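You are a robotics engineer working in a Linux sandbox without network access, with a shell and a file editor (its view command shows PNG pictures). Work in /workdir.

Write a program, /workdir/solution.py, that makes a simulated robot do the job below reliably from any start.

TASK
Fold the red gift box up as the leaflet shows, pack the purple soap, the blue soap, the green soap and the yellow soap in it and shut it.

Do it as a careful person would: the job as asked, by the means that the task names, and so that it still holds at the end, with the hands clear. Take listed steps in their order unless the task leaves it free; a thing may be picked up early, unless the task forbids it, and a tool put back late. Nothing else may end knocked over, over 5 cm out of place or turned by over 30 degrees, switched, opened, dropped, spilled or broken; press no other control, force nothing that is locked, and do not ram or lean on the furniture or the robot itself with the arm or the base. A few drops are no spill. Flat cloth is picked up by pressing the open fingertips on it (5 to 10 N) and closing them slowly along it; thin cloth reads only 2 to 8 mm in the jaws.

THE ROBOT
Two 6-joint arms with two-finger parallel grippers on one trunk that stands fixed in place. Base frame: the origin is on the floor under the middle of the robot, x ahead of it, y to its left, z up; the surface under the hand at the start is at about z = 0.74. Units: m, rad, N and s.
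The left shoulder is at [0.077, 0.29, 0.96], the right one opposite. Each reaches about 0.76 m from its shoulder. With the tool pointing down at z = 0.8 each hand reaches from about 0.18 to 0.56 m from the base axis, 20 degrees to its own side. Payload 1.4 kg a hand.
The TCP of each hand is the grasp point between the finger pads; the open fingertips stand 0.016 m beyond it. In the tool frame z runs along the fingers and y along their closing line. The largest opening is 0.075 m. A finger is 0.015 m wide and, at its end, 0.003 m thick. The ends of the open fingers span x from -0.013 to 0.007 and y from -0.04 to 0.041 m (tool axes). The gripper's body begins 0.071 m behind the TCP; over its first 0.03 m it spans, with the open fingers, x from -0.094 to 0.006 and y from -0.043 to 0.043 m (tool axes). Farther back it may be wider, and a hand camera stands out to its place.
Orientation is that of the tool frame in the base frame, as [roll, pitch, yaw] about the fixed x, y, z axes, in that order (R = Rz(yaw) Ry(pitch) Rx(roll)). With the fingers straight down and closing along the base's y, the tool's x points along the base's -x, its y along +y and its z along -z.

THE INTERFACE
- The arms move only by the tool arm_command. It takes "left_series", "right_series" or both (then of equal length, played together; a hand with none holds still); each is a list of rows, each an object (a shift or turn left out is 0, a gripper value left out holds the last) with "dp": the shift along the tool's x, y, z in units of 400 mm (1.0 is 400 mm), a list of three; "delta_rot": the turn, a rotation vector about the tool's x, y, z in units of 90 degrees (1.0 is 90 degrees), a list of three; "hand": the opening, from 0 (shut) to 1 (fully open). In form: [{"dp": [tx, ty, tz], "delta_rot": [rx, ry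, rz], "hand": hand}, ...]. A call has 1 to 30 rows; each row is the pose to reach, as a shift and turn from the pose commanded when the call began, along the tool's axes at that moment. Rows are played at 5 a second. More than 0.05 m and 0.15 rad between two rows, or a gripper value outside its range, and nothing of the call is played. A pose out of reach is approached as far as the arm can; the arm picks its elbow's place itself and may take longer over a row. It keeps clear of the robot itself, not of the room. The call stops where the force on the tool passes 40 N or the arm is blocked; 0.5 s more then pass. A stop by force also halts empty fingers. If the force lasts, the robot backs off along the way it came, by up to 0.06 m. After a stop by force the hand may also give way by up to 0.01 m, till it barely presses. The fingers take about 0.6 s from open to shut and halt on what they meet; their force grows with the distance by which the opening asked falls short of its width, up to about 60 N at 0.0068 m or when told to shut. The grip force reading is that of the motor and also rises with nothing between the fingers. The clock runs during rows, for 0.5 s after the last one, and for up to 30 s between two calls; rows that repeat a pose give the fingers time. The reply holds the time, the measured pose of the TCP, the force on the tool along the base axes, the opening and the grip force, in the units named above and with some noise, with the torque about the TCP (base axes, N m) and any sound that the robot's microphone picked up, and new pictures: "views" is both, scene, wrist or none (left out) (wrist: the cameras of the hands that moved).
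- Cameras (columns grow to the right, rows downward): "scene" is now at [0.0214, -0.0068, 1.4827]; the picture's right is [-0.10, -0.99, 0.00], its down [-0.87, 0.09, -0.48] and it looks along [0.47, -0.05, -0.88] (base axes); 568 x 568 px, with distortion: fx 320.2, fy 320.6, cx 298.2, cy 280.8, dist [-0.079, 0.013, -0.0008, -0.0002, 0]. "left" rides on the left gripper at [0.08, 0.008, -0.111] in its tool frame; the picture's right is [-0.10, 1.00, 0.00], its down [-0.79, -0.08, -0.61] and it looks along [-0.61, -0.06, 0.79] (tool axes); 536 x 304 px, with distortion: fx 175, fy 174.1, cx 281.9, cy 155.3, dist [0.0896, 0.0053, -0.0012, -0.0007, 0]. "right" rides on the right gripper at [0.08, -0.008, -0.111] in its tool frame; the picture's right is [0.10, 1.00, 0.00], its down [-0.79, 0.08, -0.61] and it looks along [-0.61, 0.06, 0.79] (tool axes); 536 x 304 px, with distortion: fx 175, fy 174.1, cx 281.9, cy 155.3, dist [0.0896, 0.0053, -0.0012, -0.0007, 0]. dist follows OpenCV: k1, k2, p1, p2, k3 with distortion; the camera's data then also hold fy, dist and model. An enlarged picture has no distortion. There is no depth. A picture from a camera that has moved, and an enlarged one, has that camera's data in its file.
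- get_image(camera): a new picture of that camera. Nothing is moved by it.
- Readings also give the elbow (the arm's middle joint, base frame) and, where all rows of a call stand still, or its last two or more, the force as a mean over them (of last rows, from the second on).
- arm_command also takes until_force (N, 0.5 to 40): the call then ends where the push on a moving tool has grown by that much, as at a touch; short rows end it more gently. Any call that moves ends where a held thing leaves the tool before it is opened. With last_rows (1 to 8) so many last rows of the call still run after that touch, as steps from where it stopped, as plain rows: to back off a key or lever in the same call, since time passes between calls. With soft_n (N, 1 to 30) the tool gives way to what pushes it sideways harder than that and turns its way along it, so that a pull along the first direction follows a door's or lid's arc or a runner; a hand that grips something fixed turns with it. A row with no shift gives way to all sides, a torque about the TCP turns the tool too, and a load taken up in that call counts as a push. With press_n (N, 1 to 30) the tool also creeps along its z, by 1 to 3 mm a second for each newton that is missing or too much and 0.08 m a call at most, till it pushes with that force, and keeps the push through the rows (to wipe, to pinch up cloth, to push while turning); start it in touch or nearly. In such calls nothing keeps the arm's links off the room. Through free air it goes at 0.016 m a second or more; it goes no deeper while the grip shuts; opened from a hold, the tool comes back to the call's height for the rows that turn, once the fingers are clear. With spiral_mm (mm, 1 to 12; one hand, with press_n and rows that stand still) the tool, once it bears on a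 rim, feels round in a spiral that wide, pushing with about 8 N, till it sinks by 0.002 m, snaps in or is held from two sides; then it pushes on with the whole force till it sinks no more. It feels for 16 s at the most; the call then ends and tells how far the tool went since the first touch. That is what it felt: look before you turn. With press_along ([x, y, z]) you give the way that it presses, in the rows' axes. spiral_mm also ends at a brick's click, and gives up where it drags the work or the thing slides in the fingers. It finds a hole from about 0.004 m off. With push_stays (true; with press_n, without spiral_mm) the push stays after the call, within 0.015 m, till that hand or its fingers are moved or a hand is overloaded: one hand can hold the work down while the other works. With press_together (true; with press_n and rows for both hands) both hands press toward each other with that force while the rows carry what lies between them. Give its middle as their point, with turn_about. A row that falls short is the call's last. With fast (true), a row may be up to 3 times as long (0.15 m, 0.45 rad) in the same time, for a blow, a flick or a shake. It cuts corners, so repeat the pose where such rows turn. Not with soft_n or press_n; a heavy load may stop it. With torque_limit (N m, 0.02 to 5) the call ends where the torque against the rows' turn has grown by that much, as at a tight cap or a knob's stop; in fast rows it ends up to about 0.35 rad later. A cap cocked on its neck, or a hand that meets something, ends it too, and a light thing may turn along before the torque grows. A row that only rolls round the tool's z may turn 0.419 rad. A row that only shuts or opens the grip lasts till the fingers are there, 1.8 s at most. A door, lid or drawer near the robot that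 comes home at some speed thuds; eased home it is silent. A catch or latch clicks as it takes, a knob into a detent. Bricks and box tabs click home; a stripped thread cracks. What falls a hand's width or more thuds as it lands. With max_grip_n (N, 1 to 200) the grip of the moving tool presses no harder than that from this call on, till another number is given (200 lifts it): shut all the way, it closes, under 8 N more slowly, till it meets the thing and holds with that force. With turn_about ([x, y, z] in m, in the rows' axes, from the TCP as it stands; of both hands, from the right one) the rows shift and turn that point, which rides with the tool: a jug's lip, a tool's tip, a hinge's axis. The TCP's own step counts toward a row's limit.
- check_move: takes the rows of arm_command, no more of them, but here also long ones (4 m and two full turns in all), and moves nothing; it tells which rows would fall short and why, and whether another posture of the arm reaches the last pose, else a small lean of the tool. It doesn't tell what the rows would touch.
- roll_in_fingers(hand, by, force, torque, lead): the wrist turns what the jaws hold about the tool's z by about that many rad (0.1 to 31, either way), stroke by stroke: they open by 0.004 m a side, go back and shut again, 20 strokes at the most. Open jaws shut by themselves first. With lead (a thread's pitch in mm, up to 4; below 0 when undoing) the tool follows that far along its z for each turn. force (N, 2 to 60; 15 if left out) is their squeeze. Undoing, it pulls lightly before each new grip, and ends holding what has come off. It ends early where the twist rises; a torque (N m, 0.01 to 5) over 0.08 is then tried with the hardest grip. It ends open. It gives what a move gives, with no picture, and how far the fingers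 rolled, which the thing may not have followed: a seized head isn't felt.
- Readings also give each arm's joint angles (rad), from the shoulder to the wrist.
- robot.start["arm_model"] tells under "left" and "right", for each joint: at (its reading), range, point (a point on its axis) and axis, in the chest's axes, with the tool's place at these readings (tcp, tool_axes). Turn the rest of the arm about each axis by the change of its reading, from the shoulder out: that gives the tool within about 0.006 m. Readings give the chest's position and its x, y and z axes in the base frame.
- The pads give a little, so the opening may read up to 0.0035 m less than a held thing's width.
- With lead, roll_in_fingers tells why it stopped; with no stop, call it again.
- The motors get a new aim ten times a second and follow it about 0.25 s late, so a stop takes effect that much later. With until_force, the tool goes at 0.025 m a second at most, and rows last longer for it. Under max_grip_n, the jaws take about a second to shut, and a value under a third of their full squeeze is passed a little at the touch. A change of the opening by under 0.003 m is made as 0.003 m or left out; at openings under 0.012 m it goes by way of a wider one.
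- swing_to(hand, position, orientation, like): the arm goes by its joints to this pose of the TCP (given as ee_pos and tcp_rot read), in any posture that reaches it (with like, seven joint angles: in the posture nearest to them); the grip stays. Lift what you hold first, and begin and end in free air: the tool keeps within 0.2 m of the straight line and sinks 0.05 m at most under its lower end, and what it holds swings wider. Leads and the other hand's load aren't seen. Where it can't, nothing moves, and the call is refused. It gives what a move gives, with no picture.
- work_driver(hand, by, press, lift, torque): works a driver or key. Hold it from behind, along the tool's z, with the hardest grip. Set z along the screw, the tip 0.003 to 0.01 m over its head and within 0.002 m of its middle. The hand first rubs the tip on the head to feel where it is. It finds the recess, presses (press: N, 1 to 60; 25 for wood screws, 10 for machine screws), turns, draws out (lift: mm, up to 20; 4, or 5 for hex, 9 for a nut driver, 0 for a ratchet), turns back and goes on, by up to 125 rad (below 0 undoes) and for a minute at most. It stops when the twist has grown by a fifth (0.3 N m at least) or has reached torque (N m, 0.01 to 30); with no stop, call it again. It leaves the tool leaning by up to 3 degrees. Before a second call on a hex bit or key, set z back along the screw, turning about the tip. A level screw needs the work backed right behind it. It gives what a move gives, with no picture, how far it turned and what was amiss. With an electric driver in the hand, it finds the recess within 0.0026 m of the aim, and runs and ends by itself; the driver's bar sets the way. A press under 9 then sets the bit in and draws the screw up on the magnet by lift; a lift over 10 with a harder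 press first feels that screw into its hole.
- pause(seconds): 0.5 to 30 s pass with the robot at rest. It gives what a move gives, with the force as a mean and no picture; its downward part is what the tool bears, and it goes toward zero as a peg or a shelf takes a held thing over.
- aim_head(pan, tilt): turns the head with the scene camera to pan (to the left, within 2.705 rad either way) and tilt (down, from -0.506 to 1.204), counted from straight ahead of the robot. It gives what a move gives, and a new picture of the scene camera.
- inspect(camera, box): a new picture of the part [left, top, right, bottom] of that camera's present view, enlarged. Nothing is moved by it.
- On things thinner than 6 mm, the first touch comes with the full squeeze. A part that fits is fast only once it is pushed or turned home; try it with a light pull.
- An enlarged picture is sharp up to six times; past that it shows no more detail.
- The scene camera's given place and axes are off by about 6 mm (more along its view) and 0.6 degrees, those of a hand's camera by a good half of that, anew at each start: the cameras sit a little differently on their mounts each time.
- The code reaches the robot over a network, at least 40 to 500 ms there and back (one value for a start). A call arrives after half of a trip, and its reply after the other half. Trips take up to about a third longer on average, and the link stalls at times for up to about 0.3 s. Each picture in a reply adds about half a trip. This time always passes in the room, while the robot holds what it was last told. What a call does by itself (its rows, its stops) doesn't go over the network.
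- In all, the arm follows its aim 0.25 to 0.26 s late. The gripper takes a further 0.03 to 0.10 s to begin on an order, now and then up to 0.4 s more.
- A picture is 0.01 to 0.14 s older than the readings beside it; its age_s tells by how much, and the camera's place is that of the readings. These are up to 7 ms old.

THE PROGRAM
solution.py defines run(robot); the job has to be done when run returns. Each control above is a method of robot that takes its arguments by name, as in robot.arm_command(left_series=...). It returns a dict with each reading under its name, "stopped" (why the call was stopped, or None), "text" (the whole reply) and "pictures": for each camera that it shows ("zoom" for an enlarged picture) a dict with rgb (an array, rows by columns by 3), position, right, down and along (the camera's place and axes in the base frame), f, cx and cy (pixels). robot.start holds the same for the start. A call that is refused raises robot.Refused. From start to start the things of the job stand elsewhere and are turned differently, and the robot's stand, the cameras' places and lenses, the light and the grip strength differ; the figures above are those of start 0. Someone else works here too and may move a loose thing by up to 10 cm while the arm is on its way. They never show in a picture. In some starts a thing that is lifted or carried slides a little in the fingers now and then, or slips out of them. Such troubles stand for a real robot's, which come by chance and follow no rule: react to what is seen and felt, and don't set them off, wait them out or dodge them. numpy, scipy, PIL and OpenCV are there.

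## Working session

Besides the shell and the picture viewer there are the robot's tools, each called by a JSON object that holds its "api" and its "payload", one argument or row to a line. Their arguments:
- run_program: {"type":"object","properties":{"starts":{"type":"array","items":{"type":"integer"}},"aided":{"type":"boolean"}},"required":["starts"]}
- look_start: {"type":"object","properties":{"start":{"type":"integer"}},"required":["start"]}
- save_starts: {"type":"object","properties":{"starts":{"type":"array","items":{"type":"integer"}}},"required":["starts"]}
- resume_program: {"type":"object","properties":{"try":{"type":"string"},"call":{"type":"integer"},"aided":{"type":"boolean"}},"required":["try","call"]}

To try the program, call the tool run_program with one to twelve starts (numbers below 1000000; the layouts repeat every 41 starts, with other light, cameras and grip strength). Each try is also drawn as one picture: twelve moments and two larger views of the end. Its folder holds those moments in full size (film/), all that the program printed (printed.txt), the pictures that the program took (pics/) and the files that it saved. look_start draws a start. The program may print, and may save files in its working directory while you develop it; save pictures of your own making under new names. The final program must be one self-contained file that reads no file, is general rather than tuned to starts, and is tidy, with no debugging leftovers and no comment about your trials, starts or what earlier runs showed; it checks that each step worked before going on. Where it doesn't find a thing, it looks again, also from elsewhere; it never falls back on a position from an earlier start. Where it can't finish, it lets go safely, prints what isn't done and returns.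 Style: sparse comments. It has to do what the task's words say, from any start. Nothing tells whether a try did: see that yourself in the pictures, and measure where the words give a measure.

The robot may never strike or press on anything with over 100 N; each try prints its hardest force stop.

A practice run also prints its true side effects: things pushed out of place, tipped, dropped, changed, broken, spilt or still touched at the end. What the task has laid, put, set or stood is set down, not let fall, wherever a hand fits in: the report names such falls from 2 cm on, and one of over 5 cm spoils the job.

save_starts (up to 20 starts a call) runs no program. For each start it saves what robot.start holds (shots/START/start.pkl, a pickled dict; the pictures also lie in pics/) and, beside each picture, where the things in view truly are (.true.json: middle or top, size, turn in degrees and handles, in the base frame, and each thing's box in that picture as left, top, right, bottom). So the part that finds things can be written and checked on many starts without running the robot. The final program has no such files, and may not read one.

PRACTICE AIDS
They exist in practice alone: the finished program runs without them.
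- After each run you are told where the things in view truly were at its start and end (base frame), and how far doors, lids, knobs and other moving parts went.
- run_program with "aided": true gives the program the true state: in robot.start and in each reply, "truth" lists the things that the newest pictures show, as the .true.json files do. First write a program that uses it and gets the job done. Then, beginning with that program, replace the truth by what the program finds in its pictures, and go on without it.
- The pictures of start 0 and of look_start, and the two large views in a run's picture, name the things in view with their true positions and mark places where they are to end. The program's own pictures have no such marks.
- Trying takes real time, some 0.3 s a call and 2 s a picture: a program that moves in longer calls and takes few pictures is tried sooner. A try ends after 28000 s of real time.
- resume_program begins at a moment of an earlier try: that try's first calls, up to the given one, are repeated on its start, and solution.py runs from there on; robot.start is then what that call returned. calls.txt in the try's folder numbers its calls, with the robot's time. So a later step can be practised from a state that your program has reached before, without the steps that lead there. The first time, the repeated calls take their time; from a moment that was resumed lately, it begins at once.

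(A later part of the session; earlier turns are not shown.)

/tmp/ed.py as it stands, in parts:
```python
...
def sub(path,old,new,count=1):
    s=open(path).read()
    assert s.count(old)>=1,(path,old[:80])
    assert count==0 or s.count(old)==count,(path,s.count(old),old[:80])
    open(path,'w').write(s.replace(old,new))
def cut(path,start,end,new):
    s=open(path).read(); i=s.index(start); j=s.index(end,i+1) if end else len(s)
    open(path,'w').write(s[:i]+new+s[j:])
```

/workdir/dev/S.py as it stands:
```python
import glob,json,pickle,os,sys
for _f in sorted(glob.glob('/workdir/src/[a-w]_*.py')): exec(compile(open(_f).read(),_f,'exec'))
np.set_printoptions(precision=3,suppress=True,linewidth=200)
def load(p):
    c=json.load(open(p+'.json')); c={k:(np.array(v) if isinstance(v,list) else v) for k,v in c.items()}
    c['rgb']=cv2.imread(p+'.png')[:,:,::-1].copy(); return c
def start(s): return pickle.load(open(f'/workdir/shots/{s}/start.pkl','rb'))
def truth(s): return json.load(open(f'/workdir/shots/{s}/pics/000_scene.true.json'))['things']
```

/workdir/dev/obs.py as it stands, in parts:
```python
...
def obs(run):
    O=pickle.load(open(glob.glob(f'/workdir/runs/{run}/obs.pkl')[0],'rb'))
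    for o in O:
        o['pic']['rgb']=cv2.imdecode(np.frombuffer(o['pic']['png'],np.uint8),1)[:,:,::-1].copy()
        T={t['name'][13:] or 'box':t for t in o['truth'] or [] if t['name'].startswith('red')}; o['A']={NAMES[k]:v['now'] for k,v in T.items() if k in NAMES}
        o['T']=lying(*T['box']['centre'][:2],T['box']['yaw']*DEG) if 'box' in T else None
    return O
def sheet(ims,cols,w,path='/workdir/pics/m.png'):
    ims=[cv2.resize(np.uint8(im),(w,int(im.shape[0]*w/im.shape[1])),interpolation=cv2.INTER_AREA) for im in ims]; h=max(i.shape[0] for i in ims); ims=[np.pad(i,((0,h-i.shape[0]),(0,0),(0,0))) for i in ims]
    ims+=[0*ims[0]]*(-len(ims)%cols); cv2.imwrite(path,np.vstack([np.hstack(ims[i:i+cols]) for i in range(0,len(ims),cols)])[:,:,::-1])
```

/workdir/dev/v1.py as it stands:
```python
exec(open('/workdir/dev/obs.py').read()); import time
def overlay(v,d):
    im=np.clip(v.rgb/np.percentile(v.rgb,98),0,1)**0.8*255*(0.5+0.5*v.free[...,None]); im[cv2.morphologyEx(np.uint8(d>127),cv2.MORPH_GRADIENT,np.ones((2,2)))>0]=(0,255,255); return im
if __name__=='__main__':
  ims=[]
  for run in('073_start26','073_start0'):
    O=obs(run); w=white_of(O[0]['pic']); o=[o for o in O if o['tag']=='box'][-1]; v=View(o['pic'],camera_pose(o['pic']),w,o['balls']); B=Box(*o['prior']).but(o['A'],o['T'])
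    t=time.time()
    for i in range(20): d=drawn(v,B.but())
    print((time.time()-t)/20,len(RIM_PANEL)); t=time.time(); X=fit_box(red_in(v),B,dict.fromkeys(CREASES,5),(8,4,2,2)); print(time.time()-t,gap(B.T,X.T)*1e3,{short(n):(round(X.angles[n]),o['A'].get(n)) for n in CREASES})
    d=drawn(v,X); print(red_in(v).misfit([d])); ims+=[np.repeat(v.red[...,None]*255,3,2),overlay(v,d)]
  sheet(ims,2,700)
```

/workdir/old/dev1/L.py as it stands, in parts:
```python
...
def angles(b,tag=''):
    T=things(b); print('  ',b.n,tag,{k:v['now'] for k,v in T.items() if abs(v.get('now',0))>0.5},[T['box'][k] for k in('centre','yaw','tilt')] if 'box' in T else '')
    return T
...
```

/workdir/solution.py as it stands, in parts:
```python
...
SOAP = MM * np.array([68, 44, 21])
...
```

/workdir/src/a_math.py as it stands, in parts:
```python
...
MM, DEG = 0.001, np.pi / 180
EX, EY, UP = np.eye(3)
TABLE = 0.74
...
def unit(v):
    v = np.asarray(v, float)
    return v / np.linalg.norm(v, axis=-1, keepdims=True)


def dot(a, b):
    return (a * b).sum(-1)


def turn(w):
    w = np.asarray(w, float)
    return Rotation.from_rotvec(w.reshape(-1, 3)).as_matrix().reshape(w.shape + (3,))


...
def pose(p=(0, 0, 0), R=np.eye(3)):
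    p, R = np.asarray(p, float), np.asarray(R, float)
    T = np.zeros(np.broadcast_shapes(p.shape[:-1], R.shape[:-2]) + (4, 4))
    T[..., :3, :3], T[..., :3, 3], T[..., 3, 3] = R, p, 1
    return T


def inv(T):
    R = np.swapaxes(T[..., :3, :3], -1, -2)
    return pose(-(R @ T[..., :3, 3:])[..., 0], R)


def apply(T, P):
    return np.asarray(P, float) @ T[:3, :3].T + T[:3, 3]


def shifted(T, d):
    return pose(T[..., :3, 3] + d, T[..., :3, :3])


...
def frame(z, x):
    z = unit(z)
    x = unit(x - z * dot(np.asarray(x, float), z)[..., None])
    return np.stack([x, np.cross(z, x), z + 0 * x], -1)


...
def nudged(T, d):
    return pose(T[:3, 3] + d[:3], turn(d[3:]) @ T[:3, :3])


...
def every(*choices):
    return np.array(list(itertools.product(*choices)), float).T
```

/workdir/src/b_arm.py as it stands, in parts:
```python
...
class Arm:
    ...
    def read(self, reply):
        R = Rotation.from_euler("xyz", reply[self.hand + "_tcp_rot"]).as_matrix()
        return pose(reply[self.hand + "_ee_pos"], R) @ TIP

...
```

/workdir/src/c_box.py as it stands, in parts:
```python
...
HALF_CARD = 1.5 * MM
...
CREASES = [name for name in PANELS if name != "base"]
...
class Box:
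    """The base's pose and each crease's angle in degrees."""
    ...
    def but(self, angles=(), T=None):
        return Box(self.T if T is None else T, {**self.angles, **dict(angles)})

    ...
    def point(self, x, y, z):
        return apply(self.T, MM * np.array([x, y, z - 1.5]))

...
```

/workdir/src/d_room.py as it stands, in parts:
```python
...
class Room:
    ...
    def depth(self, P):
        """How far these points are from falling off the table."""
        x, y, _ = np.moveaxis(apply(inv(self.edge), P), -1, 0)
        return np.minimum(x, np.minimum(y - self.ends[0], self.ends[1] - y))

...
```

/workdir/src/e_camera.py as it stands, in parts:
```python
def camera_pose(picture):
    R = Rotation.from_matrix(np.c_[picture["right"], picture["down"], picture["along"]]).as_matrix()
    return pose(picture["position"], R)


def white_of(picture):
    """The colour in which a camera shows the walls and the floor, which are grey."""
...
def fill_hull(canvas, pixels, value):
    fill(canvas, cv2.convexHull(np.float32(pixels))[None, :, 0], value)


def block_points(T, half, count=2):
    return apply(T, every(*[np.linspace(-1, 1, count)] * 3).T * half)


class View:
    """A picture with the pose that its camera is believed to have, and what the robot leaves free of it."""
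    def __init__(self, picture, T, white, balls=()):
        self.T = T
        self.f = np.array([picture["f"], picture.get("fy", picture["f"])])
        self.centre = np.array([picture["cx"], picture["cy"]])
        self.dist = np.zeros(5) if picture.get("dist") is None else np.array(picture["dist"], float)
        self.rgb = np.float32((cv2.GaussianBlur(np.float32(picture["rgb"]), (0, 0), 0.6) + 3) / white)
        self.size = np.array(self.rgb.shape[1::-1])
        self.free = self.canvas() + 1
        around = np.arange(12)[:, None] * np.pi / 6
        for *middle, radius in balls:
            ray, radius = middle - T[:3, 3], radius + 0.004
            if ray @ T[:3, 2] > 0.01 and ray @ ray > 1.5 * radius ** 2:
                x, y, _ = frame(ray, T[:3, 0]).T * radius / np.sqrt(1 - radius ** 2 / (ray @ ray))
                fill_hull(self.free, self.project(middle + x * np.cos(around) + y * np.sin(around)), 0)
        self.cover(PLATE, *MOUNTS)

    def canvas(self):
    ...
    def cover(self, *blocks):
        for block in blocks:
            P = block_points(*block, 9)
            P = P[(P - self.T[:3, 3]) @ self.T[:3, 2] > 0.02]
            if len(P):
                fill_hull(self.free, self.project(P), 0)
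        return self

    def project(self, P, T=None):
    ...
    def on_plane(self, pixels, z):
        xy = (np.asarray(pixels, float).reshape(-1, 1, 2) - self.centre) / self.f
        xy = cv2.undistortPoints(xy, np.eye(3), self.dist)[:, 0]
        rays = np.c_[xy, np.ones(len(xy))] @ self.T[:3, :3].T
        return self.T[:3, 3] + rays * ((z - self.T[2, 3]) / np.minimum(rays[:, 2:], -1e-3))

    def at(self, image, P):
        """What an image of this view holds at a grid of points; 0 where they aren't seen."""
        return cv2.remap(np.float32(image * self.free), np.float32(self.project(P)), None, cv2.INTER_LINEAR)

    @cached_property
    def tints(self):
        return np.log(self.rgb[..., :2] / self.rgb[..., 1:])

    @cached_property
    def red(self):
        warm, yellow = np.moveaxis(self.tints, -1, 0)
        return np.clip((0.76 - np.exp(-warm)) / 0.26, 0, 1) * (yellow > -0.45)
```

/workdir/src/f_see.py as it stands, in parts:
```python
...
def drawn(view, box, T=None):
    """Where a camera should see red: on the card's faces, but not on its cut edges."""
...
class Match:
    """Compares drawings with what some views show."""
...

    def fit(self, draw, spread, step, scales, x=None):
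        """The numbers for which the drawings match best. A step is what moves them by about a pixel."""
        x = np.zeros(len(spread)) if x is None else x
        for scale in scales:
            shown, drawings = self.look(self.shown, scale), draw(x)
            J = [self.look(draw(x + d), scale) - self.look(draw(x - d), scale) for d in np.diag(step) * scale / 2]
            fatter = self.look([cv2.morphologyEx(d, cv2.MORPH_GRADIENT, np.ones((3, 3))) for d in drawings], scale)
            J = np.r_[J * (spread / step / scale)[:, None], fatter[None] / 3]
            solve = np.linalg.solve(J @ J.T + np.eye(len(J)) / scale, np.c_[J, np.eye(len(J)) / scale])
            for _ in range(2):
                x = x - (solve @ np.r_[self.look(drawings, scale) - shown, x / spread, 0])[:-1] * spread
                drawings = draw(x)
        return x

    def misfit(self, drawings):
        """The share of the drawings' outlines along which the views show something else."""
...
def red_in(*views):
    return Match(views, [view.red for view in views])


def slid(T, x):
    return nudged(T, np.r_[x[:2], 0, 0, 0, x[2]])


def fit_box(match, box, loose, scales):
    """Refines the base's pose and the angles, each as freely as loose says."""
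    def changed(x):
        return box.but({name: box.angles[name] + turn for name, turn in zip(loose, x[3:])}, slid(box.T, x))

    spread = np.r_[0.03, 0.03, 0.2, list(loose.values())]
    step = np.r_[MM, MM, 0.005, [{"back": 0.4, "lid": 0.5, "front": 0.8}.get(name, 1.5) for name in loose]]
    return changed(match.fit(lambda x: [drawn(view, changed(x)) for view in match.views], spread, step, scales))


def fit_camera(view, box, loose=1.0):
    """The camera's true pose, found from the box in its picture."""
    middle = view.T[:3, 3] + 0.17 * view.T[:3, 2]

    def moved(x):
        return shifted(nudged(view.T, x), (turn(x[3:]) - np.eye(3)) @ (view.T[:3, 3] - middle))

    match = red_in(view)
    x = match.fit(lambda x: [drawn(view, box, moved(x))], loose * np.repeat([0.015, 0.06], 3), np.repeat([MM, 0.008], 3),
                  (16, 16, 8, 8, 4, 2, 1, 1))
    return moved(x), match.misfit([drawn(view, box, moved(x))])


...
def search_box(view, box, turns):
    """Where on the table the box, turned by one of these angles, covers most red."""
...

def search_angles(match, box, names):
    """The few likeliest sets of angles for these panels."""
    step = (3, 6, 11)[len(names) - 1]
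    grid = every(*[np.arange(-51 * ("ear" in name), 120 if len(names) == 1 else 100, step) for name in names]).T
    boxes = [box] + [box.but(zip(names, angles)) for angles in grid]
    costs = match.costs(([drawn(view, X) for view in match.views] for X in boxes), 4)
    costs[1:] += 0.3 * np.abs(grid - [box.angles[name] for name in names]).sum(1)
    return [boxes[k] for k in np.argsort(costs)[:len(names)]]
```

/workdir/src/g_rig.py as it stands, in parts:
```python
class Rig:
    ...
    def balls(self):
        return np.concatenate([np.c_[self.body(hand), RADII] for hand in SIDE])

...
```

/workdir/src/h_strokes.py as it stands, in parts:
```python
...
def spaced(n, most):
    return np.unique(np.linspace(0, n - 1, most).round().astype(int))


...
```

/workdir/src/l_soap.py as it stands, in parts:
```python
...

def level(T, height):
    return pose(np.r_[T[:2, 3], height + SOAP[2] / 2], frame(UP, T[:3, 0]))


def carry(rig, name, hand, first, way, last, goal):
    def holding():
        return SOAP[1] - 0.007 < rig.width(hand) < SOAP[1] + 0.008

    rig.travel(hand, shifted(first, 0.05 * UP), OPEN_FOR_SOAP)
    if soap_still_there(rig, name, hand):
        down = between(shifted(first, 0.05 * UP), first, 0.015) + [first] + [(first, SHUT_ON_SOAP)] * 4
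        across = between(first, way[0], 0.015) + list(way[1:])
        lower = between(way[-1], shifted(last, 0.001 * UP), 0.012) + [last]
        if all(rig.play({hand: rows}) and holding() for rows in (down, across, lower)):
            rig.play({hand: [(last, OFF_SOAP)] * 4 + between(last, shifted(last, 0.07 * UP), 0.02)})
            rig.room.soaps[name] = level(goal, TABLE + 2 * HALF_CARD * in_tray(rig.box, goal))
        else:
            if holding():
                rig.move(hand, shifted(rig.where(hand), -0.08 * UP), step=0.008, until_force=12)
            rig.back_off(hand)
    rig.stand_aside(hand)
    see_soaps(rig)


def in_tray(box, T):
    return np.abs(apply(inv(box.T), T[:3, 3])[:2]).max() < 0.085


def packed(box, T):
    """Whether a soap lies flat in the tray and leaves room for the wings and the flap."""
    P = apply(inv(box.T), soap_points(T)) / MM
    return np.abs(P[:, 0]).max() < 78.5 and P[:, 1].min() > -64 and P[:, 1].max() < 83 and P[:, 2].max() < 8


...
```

```bash
cd /workdir; cat dev/lay.py; cat > dev/v2.py <<'E'
exec(open('/workdir/dev/v1.py').read().split("if __name__")[0])
ims=[]
for run in('073_start26','073_start0','073_start9'):
    O=obs(run); print([(o['tag'],o['pic']['rgb'].shape,round(o['pic']['f'])) for o in O[:8]])
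    ims+=[o['pic']['rgb'] for o in O[1:4]]
sheet(ims,3,560)
E
export OMP_NUM_THREADS=1 OPENBLAS_NUM_THREADS=1; python dev/v2.py; ls runs | tail -20
```

```text
exec(open('/workdir/dev/S.py').read())
def draw(s,ax=None,boxes=(),S=400):
    im=np.full((S,int(S*1.4),3),255,np.uint8); px=lambda P:np.int32(np.c_[(0.7-np.array(P)[:,1])*S,(0.95-np.array(P)[:,0])*S])
    L=LAY[s%41]; E=L['edge']
    cv2.fillPoly(im,[px(apply(E,[[0,-1,0],[0,1,0],[0.53,1,0],[0.53,-1,0]]))],(170,210,235))
    for B,c in [(Box(L['T']),(60,60,220))]+[(B,(0,150,0)) for B in boxes]:
        for n,F in B.frames.items(): cv2.polylines(im,[px(apply(F,OUTLINE[n]))],True,c)
    sq=np.array([[1,1,0],[1,-1,0],[-1,-1,0],[-1,1,0]])
    for T in L['soaps']: cv2.fillPoly(im,[px(apply(T,sq*SOAP/2))],(160,60,60))
    if L['leaflet'] is not None: cv2.polylines(im,[px(apply(L['leaflet'],sq*[0.091,0.21,0]))],True,(0,0,0))
    cv2.polylines(im,[px(sq*[0.114,0.41,0]+[0.054,0,0])],True,(90,90,90))
    for y in(-.3,.3): cv2.circle(im,tuple(px([[0.06,y]])[0]),int(0.49*S),(200,200,200))
    cv2.putText(im,str(s),(5,20),0,0.7,(0,0,0),2); return im
if os.path.exists('/workdir/dev/lay.pkl'): LAY=pickle.load(open('/workdir/dev/lay.pkl','rb'))
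else:
    LAY={}
    for s in range(41):
        st=start(s); th=truth(s); b=[t for t in th if t['name']=='red gift box']; 
        for f in('left','right'):
            th=th+json.load(open(f'/workdir/shots/{s}/pics/000_{f}.true.json'))['things']
        g=lambda n:{tuple(t['centre']):t for t in th if t['name']==n}.values()
        b=list(g('red gift box'))[0]; T=lying(*b['centre'][:2],b['yaw']*DEG)
        balls=np.concatenate([np.c_[spheres(h,joints(h,Arm(h,st).read(st))[0],0.075),RADII] for h in SIDE])
        c=st['pictures']['scene']; v=View(c,camera_pose(c)); E=find_edge(v,balls); lf=list(g('gift box leaflet'))
        ang=None if E is None else np.arctan2(E[1,0],E[0,0])/DEG
        a=0 if s in(0,6,12,17,19,21,26,29,39) else -45; n=np.array([np.cos(a*DEG),np.sin(a*DEG),0])
        d=round((np.array(lf[0]['centre'])@n-0.434)/0.05)*0.05 if lf else 0.2 if s in(39,2) else round(E[:3,3]@n/0.05)*0.05
        print(s,ang and round(ang,1),E is not None and round(E[:3,3]@n,3),round(d,2),len(g('soap')),len(lf),lf and lf[0]['yaw'])
        LAY[s]=dict(T=T,edge=pose(n*d+[0,0,TABLE],frame(UP,n)),soaps=[pose(t['centre'],turn([0,0,t['yaw']*DEG])) for t in g('soap')],leaflet=pose(lf[0]['centre'],turn([0,0,(lf[0]['yaw']+90)*DEG])) if lf else pose(n*(d+0.434)+np.cross(UP,n)*(T[:3,3]@np.cross(UP,n)-0.055)+0.875*UP,frame(UP,n)))
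    pickle.dump(LAY,open('/workdir/dev/lay.pkl','wb'))
if __name__=='__main__' and len(sys.argv)>1 and sys.argv[1]=='all':
    ims=[draw(s,S=260) for s in range(41)]+[draw(0,S=260)*0]
    cv2.imwrite('pics/m.png',np.vstack([np.hstack(ims[i:i+6]) for i in range(0,42,6)]))
[('start', (568, 568, 3), 339), ('survey', (568, 568, 3), 339), ('blank', (568, 568, 3), 755), ('soaps', (568, 568, 3), 1747), ('box', (568, 568, 3), 663), ('box', (568, 568, 3), 663), ('box', (568, 568, 3), 600), ('box', (568, 568, 3), 600)]
[('start', (568, 568, 3), 320), ('survey', (568, 568, 3), 320), ('blank', (568, 568, 3), 738), ('soaps', (568, 568, 3), 1485), ('hover', (304, 536, 3), 175), ('soaps', (568, 568, 3), 730), ('hover', (304, 536, 3), 175), ('soaps', (568, 568, 3), 628)]
[('start', (568, 568, 3), 278), ('survey', (568, 568, 3), 278), ('blank', (568, 568, 3), 702), ('soaps', (568, 568, 3), 1528), ('hover', (304, 536, 3), 175), ('soaps', (568, 568, 3), 1133), ('hover', (304, 536, 3), 175), ('soaps', (568, 568, 3), 992)]
067_start26
068_start26
069_start1
069_start26
070_start0
070_start1
070_start14
070_start16
070_start26
070_start3
070_start4
070_start9
071_start26
072_start3
073_start0
073_start16
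073_start26
073_start3
073_start4
073_start9
```

View /workdir/pics/m.png

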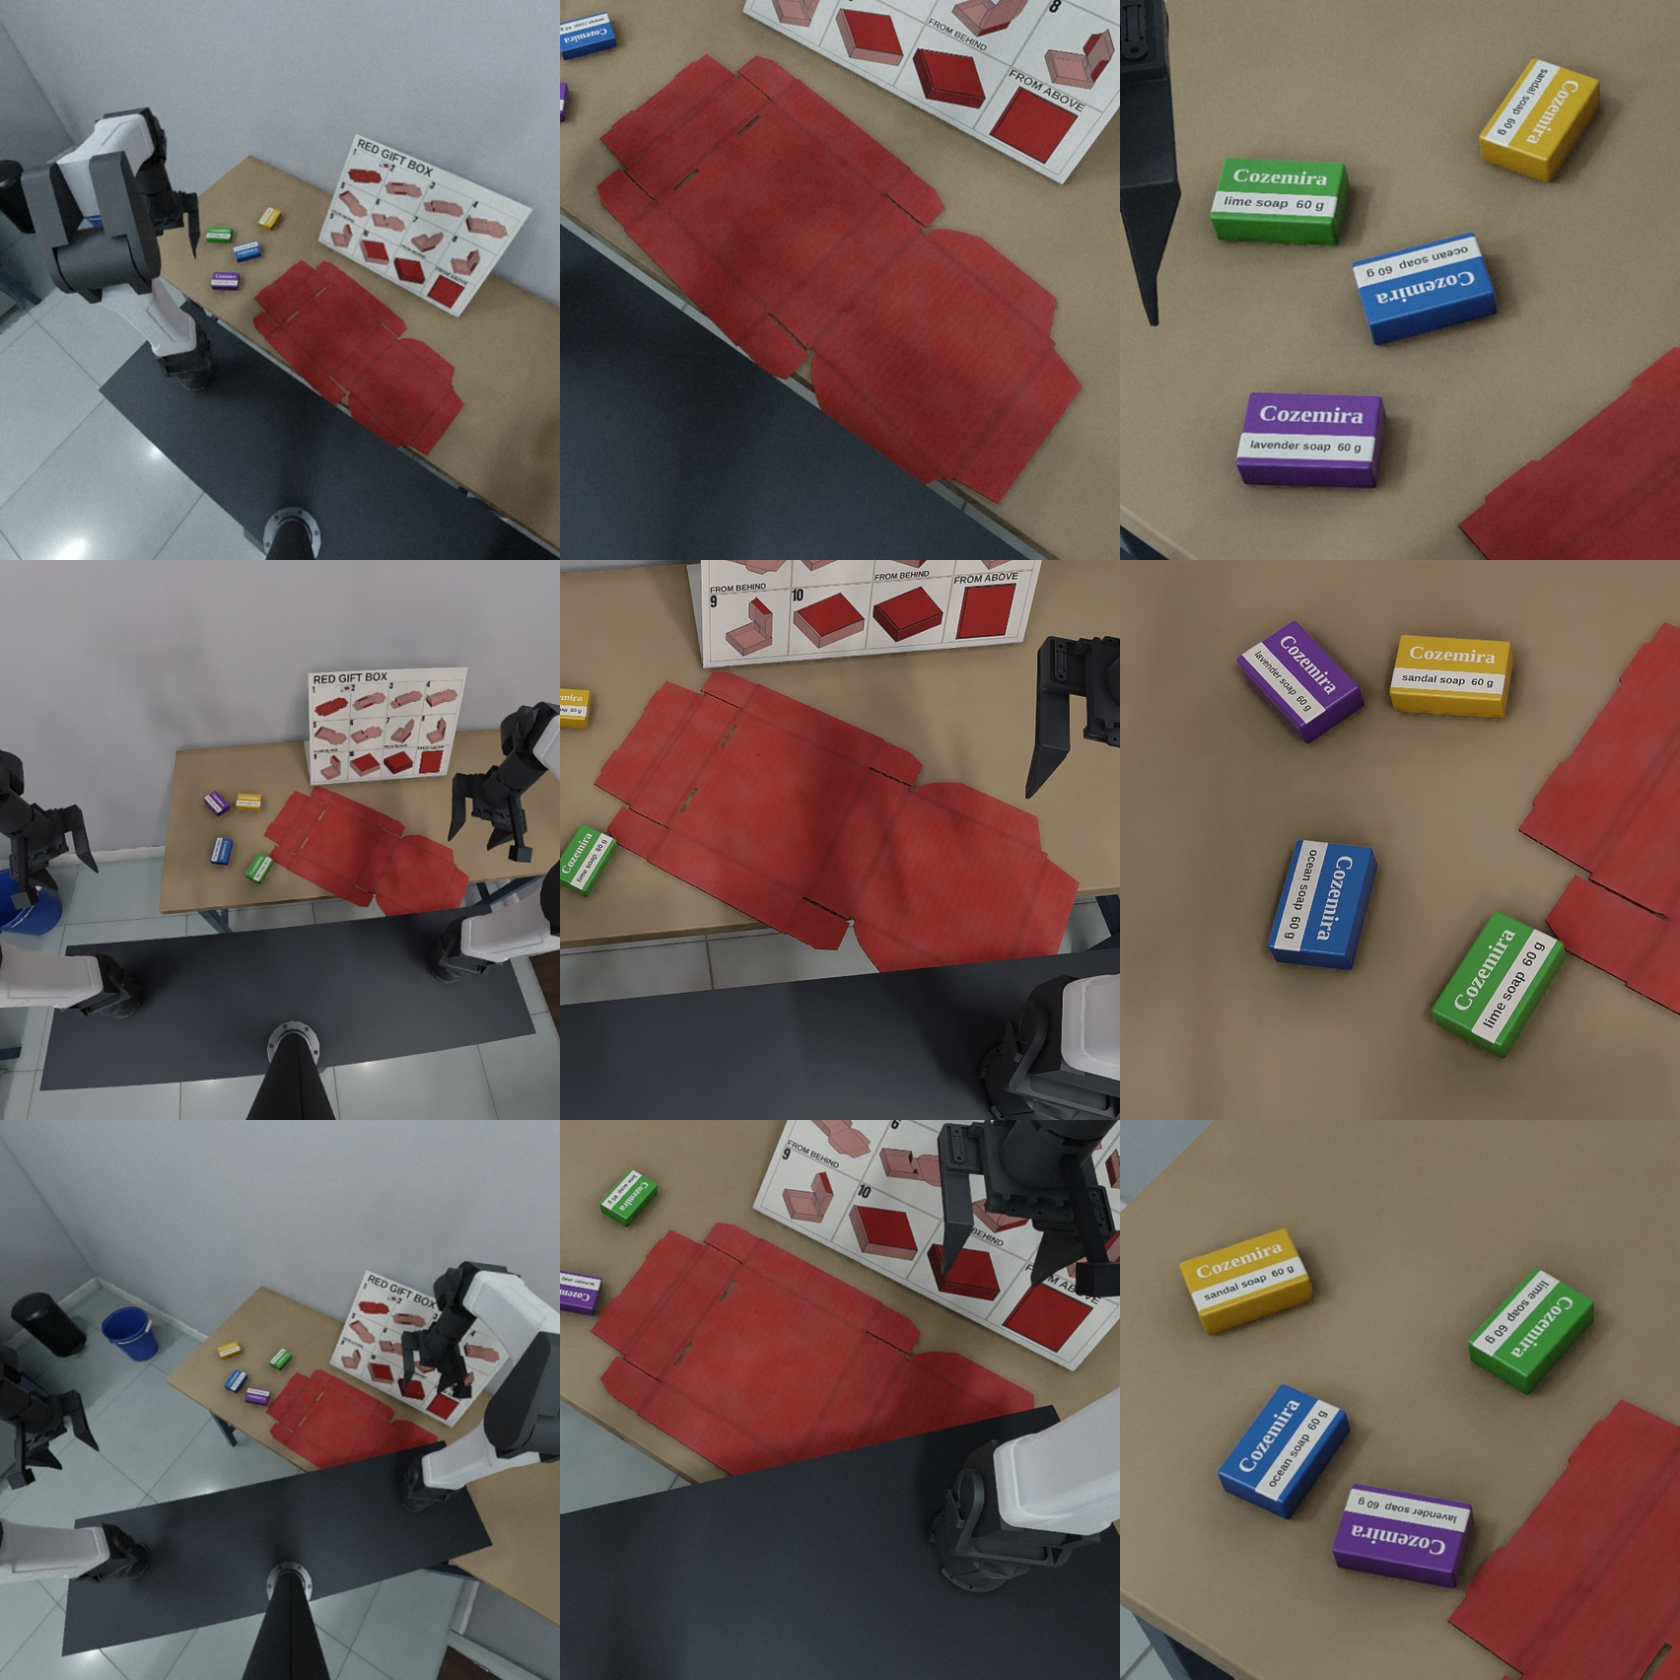

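```bash
cd /workdir; cat > dev/v2.py <<'E'
exec(open('/workdir/dev/v1.py').read().split("if __name__")[0])
ims=[]
for run in('073_start3','073_start16'):
    O=obs(run); w=white_of(O[0]['pic']); o=[o for o in O if o['tag']=='box'][-1]; v=View(o['pic'],camera_pose(o['pic']),w,o['balls']); B=Box(*o['prior']).but(o['A'],o['T'])
    c=v.project(B.point(0,-30,20)).astype(int); x,y=np.clip(c-140,0,568-280); s=np.s_[y:y+280,x:x+280]
    print(run,o['A'],v.f)
    warm=v.tints[...,0]; g=np.exp(-warm)
    ims+=[np.clip(o['pic']['rgb'][s]*1.4,0,255),np.repeat(np.clip((0.9-g[s])/0.65,0,1)[...,None]*255,3,2),np.repeat(drawn(v,B)[s][...,None],3,2)]
ims=[cv2.resize(np.uint8(i),(560,560),interpolation=cv2.INTER_CUBIC) for i in ims]
sheet(ims,3,560)
E
export OMP_NUM_THREADS=1 OPENBLAS_NUM_THREADS=1; python dev/v2.py
```

```text
073_start3 {'flap': 0.0, 'wing-': 0.0, 'lid': -0.4, 'front ear+': 87.1, 'wing+': 0.0, 'rim': 57.1, 'inner': 35.1, 'front': 50.6, 'back ear-': -35.1} [804.8 804.8]
073_start16 {'flap': 0.1, 'lid': -0.3, 'wing-': 0.1, 'back': 0.2, 'back ear-': -24.8, 'back ear+': -37.1, 'front ear+': -37.4, 'inner': -0.5, 'rim': -0.5} [829.4 829.4]
```

View /workdir/pics/m.png

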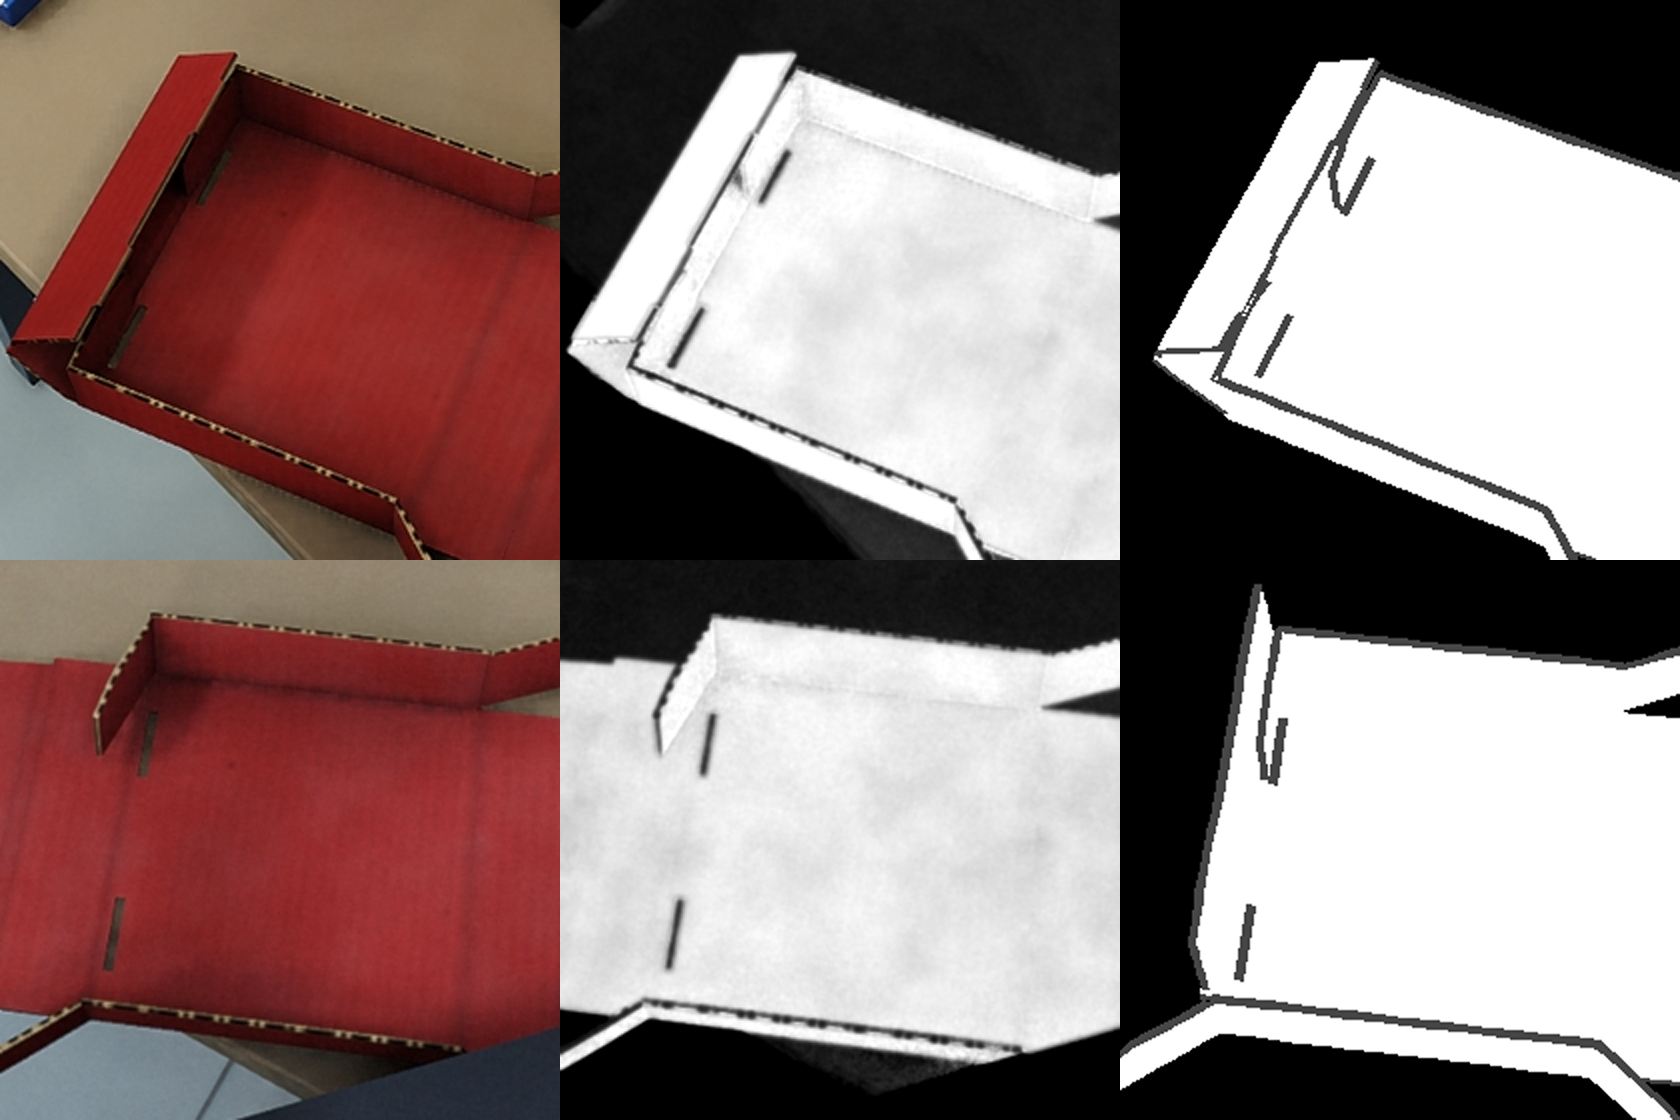

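```bash
cd /workdir; cat > dev/v2.py <<'E'
exec(open('/workdir/dev/v1.py').read().split("if __name__")[0])
O=obs('073_start0')
for o in O[1:4]: print({k:v for k,v in o['pic'].items() if k not in('rgb','png')})
for s in (0,3,9,14,20,26,29,33,37):
    st=start(s); p=st['pictures']['scene']; v=View(p,camera_pose(p),white_of(p)); out=[]
    for t in truth(s):
        if t['name']=='soap':
            u=v.project(np.array(t['centre'])+[0,0,0.01]).astype(int); P=v.tints[u[1]-7:u[1]+8,u[0]-7:u[0]+8].reshape(-1,2); n=np.linalg.norm(P,axis=1); m=np.median(P[n>np.percentile(n,70)],0); out.append((round(np.arctan2(m[1],m[0])/DEG),round(np.linalg.norm(m),2)))
    print(s,sorted(out))
print([t for t in truth(0) if t['name'] in('soap','gift box leaflet')][:5])
for o in O:
    if o['tag']=='hover':
        v=View(o['pic'],camera_pose(o['pic']),np.ones(3)); n=np.linalg.norm(v.tints,axis=-1); h=np.arctan2(v.tints[...,1],v.tints[...,0])[n>0.8]/DEG; print(np.histogram(h,36,(-180,180))[0])
E
export OMP_NUM_THREADS=1 OPENBLAS_NUM_THREADS=1; python dev/v2.py; cat dev/ed.py
```

```text
{'position': array([ 0.021, -0.007,  1.483]), 'right': array([-0.101, -0.995,  0.   ]), 'down': array([-0.874,  0.089, -0.477]), 'along': array([ 0.475, -0.048, -0.879]), 'f': 320.2, 'cx': 298.2, 'cy': 280.8, 'fy': 320.6, 'dist': array([-0.079,  0.013, -0.001, -0.   ,  0.   ]), 'model': 'radial', 'age_s': 0.018}
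{'position': array([ 0.021, -0.007,  1.483]), 'right': array([-0.101, -0.995,  0.   ]), 'down': array([-0.874,  0.089, -0.477]), 'along': array([ 0.475, -0.048, -0.879]), 'f': 737.5, 'cx': 105.8, 'cy': 230.3, 'age_s': 0.026}
{'position': array([ 0.021, -0.007,  1.483]), 'right': array([-0.101, -0.995,  0.   ]), 'down': array([-0.874,  0.089, -0.477]), 'along': array([ 0.475, -0.048, -0.879]), 'f': 1485.3, 'cx': 548.4, 'cy': 280.4, 'age_s': 0.024}
0 [(-140, np.float32(0.62)), (-126, np.float32(0.07)), (77, np.float32(0.78)), (131, np.float32(0.83))]
3 [(-131, np.float32(0.49)), (-56, np.float32(0.63)), (74, np.float32(0.81)), (129, np.float32(1.03))]
9 [(-129, np.float32(0.38)), (-57, np.float32(0.47)), (75, np.float32(0.7)), (129, np.float32(0.78))]
14 [(-141, np.float32(0.65)), (-55, np.float32(0.93)), (77, np.float32(0.9)), (128, np.float32(0.88))]
20 [(-143, np.float32(0.07)), (-54, np.float32(0.56)), (63, np.float32(0.31)), (130, np.float32(0.56))]
26 [(-143, np.float32(0.65)), (-55, np.float32(0.55)), (78, np.float32(0.76)), (129, np.float32(0.64))]
29 [(-137, np.float32(0.54)), (-52, np.float32(0.8)), (78, np.float32(0.92)), (128, np.float32(0.73))]
33 [(-55, np.float32(0.45)), (59, np.float32(0.17)), (77, np.float32(0.71)), (125, np.float32(0.59))]
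37 [(-55, np.float32(0.75)), (53, np.float32(0.17)), (76, np.float32(0.58)), (128, np.float32(0.79))]
[{'name': 'soap', 'centre': [0.552, 0.159, 0.75], 'size': [0.068, 0.044, 0.021], 'yaw': -144.0, 'tilt': 0, 'foot_top_z': [0.74, 0.761], 'box': [212, 243, 234, 255]}, {'name': 'soap', 'centre': [0.399, 0.144, 0.75], 'size': [0.068, 0.044, 0.021], 'yaw': 167.0, 'tilt': 0, 'foot_top_z': [0.74, 0.761], 'box': [213, 282, 237, 310]}, {'name': 'soap', 'centre': [0.341, 0.048, 0.75], 'size': [0.068, 0.044, 0.021], 'yaw': -33.0, 'tilt': 0, 'foot_top_z': [0.74, 0.761], 'box': [248, 297, 277, 329]}, {'name': 'soap', 'centre': [0.546, 0.067, 0.75], 'size': [0.068, 0.044, 0.021], 'yaw': -100.0, 'tilt': 0, 'foot_top_z': [0.74, 0.761], 'box': [239, 236, 266, 255]}]
[    0     0    20  1046   768  1345    96     3     0     0     0     0     0     0     0     0     0  1297 22562    13     0     0     0     0     0     0     0     0    15   160   111  1208     0
     0     0     0]
[    0     0     0   464  1162  1073    13     0     0     0     0     4   318     1     0     0     0  1209 24301    67    23    13     1     0     0     0     0     0     0     0     0     0     0
     0     0     0]
[   0    0    0    0    3  136  168    4    0    0    0   23  355    6    1    0    0  171 2668    0    1    1    0    0  126 2000  107    0    0    0    0    0    0    0    0    0]
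[   0    0    0   19 2705  736    1    0    0    0    0 1351   27    0    0    0    0    0    0    0    0    0    0    0    0    0    0    0    0    0    0    0    0    0    0    0]
import re,sys
def sub(path,old,new,count=1):
    s=open(path).read()
    assert s.count(old)>=1,(path,old[:80])
    assert count==0 or s.count(old)==count,(path,s.count(old),old[:80])
    open(path,'w').write(s.replace(old,new))
def cut(path,start,end,new):
    s=open(path).read(); i=s.index(start); j=s.index(end,i+1) if end else len(s)
    open(path,'w').write(s[:i]+new+s[j:])
```

```bash
cd /workdir; cat > /tmp/e.py <<'E'
exec(open('/workdir/dev/ed.py').read())
f='/workdir/src/e_camera.py'
cut(f,'    @cached_property\n    def red(self)',None,'''    @cached_property
    def red(self):
        """How surely each pixel shows the card's red face. Thin lines, as of a cut edge, count double."""
        pale = np.exp(-self.tints[..., 0])
        pale = 2 * pale - cv2.morphologyEx(pale, cv2.MORPH_OPEN, np.ones((7, 7)))
        return np.clip((0.74 - pale) / 0.28, 0, 1) * (self.tints[..., 1] > -0.45)

    def coloured(self, hue):
        strength = self.tints @ [np.cos(hue * DEG), np.sin(hue * DEG)]
        return (strength > np.maximum(0.55, 0.93 * np.linalg.norm(self.tints, axis=-1))) & (self.rgb.max(-1) > 35)

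    def inside(self, pixels):
        return ((pixels > 0) & (pixels < self.size - 1)).all(-1)

    def shape(self, P):
        canvas = self.canvas()
        fill_hull(canvas, self.project(P), 255)
        return canvas


def hidden(eye, P, balls):
    middles = balls[:, :3] - eye
    return (dot(middles, middles)[:, None] - (middles @ unit(P - eye).T) ** 2 < balls[:, 3:] ** 2).any(0)
''')
sub(f,'''        self.cover(PLATE, *MOUNTS)
''','''        self.cover((shifted(PLATE[0], 0.028 * UP), PLATE[1] - [0.005, 0.005, 0.035]), *MOUNTS)
''')
f='/workdir/src/f_see.py'
cut(f,'def fit_camera','GRID = ','''def fit_camera(view, box, shift, swing, scales):
    """The camera's true pose, found from the box in its picture, and how badly that fits."""
    middle = view.T[:3, 3] + 0.8 * (view.T[2, 3] - TABLE) * view.T[:3, 2]

    def moved(x):
        return shifted(nudged(view.T, x), (turn(x[3:]) - np.eye(3)) @ (view.T[:3, 3] - middle))

    match = red_in(view)
    x = match.fit(lambda x: [drawn(view, box, moved(x))], np.repeat([shift, swing], 3), np.repeat([MM, 0.008], 3), scales)
    return moved(x), match.misfit([drawn(view, box, moved(x))])


''')
cut(f,'def search_angles',None,'''def search_angles(match, box, names):
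    """The few likeliest sets of angles for these panels."""
    step = (3, 6, 11)[len(names) - 1]
    grid = every(*[np.arange(-51 * ("ear" in name), 120 if len(names) == 1 else 100, step) for name in names]).T
    boxes = [box] + [box.but(zip(names, angles)) for angles in grid]
    costs = match.costs(map(match.drawings, boxes), 4)
    costs[1:] += 0.3 * np.abs(grid - [box.angles[name] for name in names]).sum(1)
    return [boxes[k] for k in np.argsort(costs)[:len(names)]]


CHAINS = ("front", "rim", "inner"), ("back", "lid")


def find_box(view, box, names=()):
    """The box as the view shows it, after the named panels have been moved, and how badly that fits."""
    match = red_in(view)
    box = match.best([fit_box(match, X, {}, (16, 8, 4)) for X in (box, search_box(view, box, np.arange(-4, 5) * 0.1))])
    loose = {name: 10 if name in names else 2 for name in CREASES if name in names or box.angles[name]}
    groups = [next((chain for chain in CHAINS if name in chain), (name,)) for name in names]
    for group in sorted(set(groups), key=groups.index):
        free = dict.fromkeys(group, 10)
        box = match.best([fit_box(match, X, free, (8, 4)) for X in search_angles(match, box, group)])
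    box = fit_box(match, box, loose, (4, 2, 2))
    return box, match.misfit(match.drawings(box))


def wood_in(view, box):
    """Where the view shows the table's top, which has the colour that is seen around the blank."""
    blank = cv2.dilate(drawn(view, box), np.ones((5, 5))) > 0
    around = (cv2.dilate(np.uint8(blank), np.ones((41, 41))) > 0) & ~blank & (view.free > 0)
    tint = np.median(view.tints[around & (view.tints[..., 1] > 0.08)], 0)
    share = view.tints @ tint / (tint @ tint)
    like = (np.abs(share - 1.3) < 0.75) & (np.linalg.norm(view.tints - share[..., None] * tint, axis=-1) < 0.1)
    like = cv2.morphologyEx(np.uint8(like & (view.rgb[..., 0] > 35)) * view.free, cv2.MORPH_OPEN, np.ones((3, 3)))
    parts = cv2.connectedComponents(like)[1]
    return np.isin(parts, parts[around & (like > 0)]) & ~blank


def find_table(view, box):
    """The table's front edge and its size, and what the view shows of it."""
    wood = wood_in(view, box)
    P = view.on_plane(np.argwhere(wood)[:, ::-1], TABLE)
    hull = np.pad(cv2.convexHull(np.float32(P[:, :2]))[:, 0], ((0, 0), (0, 1)))
    ways = turn(np.arange(-90, 90, 0.25)[:, None] * DEG * UP)
    R = ways[np.argmin(np.ptp(hull @ ways[:, :, 0].T, axis=0))]
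    low, high = (hull @ R).min(0), (hull @ R).max(0)
    return pose(R[:, 0] * (low[0] + 0.008) + TABLE * UP, R), high[0] - low[0] - 0.008, (low[1], high[1]), wood


def leaflet_block(foot, thickness):
    return foot @ pose(R=turn(34 * DEG * EY)) @ pose([thickness / 2, 0, 0.165]), np.array([thickness / 2, 0.21, 0.165])


def find_leaflet(view, box, edge, depth, ends, wood):
    """The middle of the leaflet's foot, from the gap that it leaves in the table's top."""
    view.free *= (view.shape(apply(edge, every((0.1, depth - 0.01), ends, (0,)).T)) > 0) & (drawn(view, box) == 0)
    match = Match([view], [~wood])

    def draw(foot):
        return [view.shape(block_points(*leaflet_block(foot, 0.004)))]

    feet = edge @ pose(every(np.arange(0.2, depth - 0.08, 0.02), np.arange(*ends, 0.03), (0,)).T)
    foot = feet[np.argmin(match.costs(map(draw, feet), 4))]
    return slid(foot, match.fit(lambda x: draw(slid(foot, x)), np.array([0.03, 0.03, 0.03]), np.array([0.003, 0.003, 0.01]), (4, 2, 1)))


HUES = {"purple": -57, "blue": -135, "green": 128, "yellow": 78}


def level(T, height):
    return pose(np.r_[T[:2, 3], height + SOAP[2] / 2], frame(UP, T[:3, 0]))


def in_tray(box, T):
    return np.abs(apply(inv(box.T), T[:3, 3])[:2]).max() < 0.085


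def find_soap(view, name, box, room):
    """Where the view shows this soap lying flat, and how badly that fits."""
    shown = cv2.morphologyEx(np.uint8(view.coloured(HUES[name])) * view.free, cv2.MORPH_OPEN, np.ones((2, 2)))
    pixels = np.argwhere(shown)[:, ::-1]
    P = view.on_plane(pixels, TABLE + 0.8 * SOAP[2]) if len(pixels) else np.zeros((0, 3))
    area = (np.linalg.norm(P - view.T[:3, 3], axis=1) / view.f[0]) ** 2 * (room.depth(P) > -0.04) * (room.depth(P, room.deep) > 0)
    if area.sum() < 0.15 * SOAP[0] * SOAP[1]:
        return None, 1
    middle = max(P[spaced(len(P), 40)], key=lambda p: area[np.linalg.norm(P - p, axis=1) < 0.04].sum())
    near = np.linalg.norm(P - middle, axis=1) < 0.075
    fill_hull(shown := view.canvas(), pixels[near], 1)
    middle, match = pose((P[near].min(0) + P[near].max(0)) / 2), Match([view], [shown])

    def draw(T):
        return [view.shape(block_points(T, SOAP / 2 - 0.7 * MM))]

    options = [slid(level(middle, TABLE + 2 * HALF_CARD * in_tray(box, middle)), [0, 0, k * np.pi / 12]) for k in range(12)]
    size = np.sqrt(near.sum() / 200)
    scales = [2 ** max(0, round(np.log2(size * k))) for k in (1.5, 0.75, 0.4)]
    fits = [slid(T, match.fit(lambda x: draw(slid(T, x)), np.array([0.03, 0.03, 0.5]), np.array([0.003, 0.003, 0.1]) / size, scales))
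            for T in np.array(options)[np.argsort(match.costs(map(draw, options), scales[0]))[:3]]]
    costs = match.costs(map(draw, fits), scales[-1])
    return fits[np.argmin(costs)], costs.min() / shown.sum()
''')
sub(f,'''    def fit(self, draw''','''    def drawings(self, box):
        return [drawn(view, box) for view in self.views]

    def best(self, boxes):
        return boxes[np.argmin(self.costs(map(self.drawings, boxes), 4))]

    def fit(self, draw''')
sub(f,"lambda x: [drawn(view, changed(x)) for view in match.views]","lambda x: match.drawings(changed(x))")
f='/workdir/src/l_soap.py'
cut(f,'def level(T','def carry(','')
cut(f,'def in_tray(','def packed(','')
E
python /tmp/e.py; grep -n "depth(" src/*.py | cut -c1-150
```

```text
src/d_room.py:50:    def depth(self, P):
src/f_see.py:229:    area = (np.linalg.norm(P - view.T[:3, 3], axis=1) / view.f[0]) ** 2 * (room.depth(P) > -0.04) * (room.depth(P, room.deep) > 0)
src/i_plan.py:14:    off_edge = np.where(poses[..., 2, 3] < TABLE + 0.012, rig.room.depth(poses[..., :3, 3]) / MM - 8, 99)
src/i_plan.py:46:    return min(clear, room.depth(place[:3, 3]) / MM - 75)
src/l_soap.py:99:    near = (reach < 0.66) & (P[:, 0] > 0.26) & (distances(P, room.fixtures) > 0.08) & (room.depth(P) > 0.044)
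src/l_soap.py:133:            if distances(P, blocks).min() > 0.012 and room.depth(T[:3, 3] + shift) > 0.05:
```

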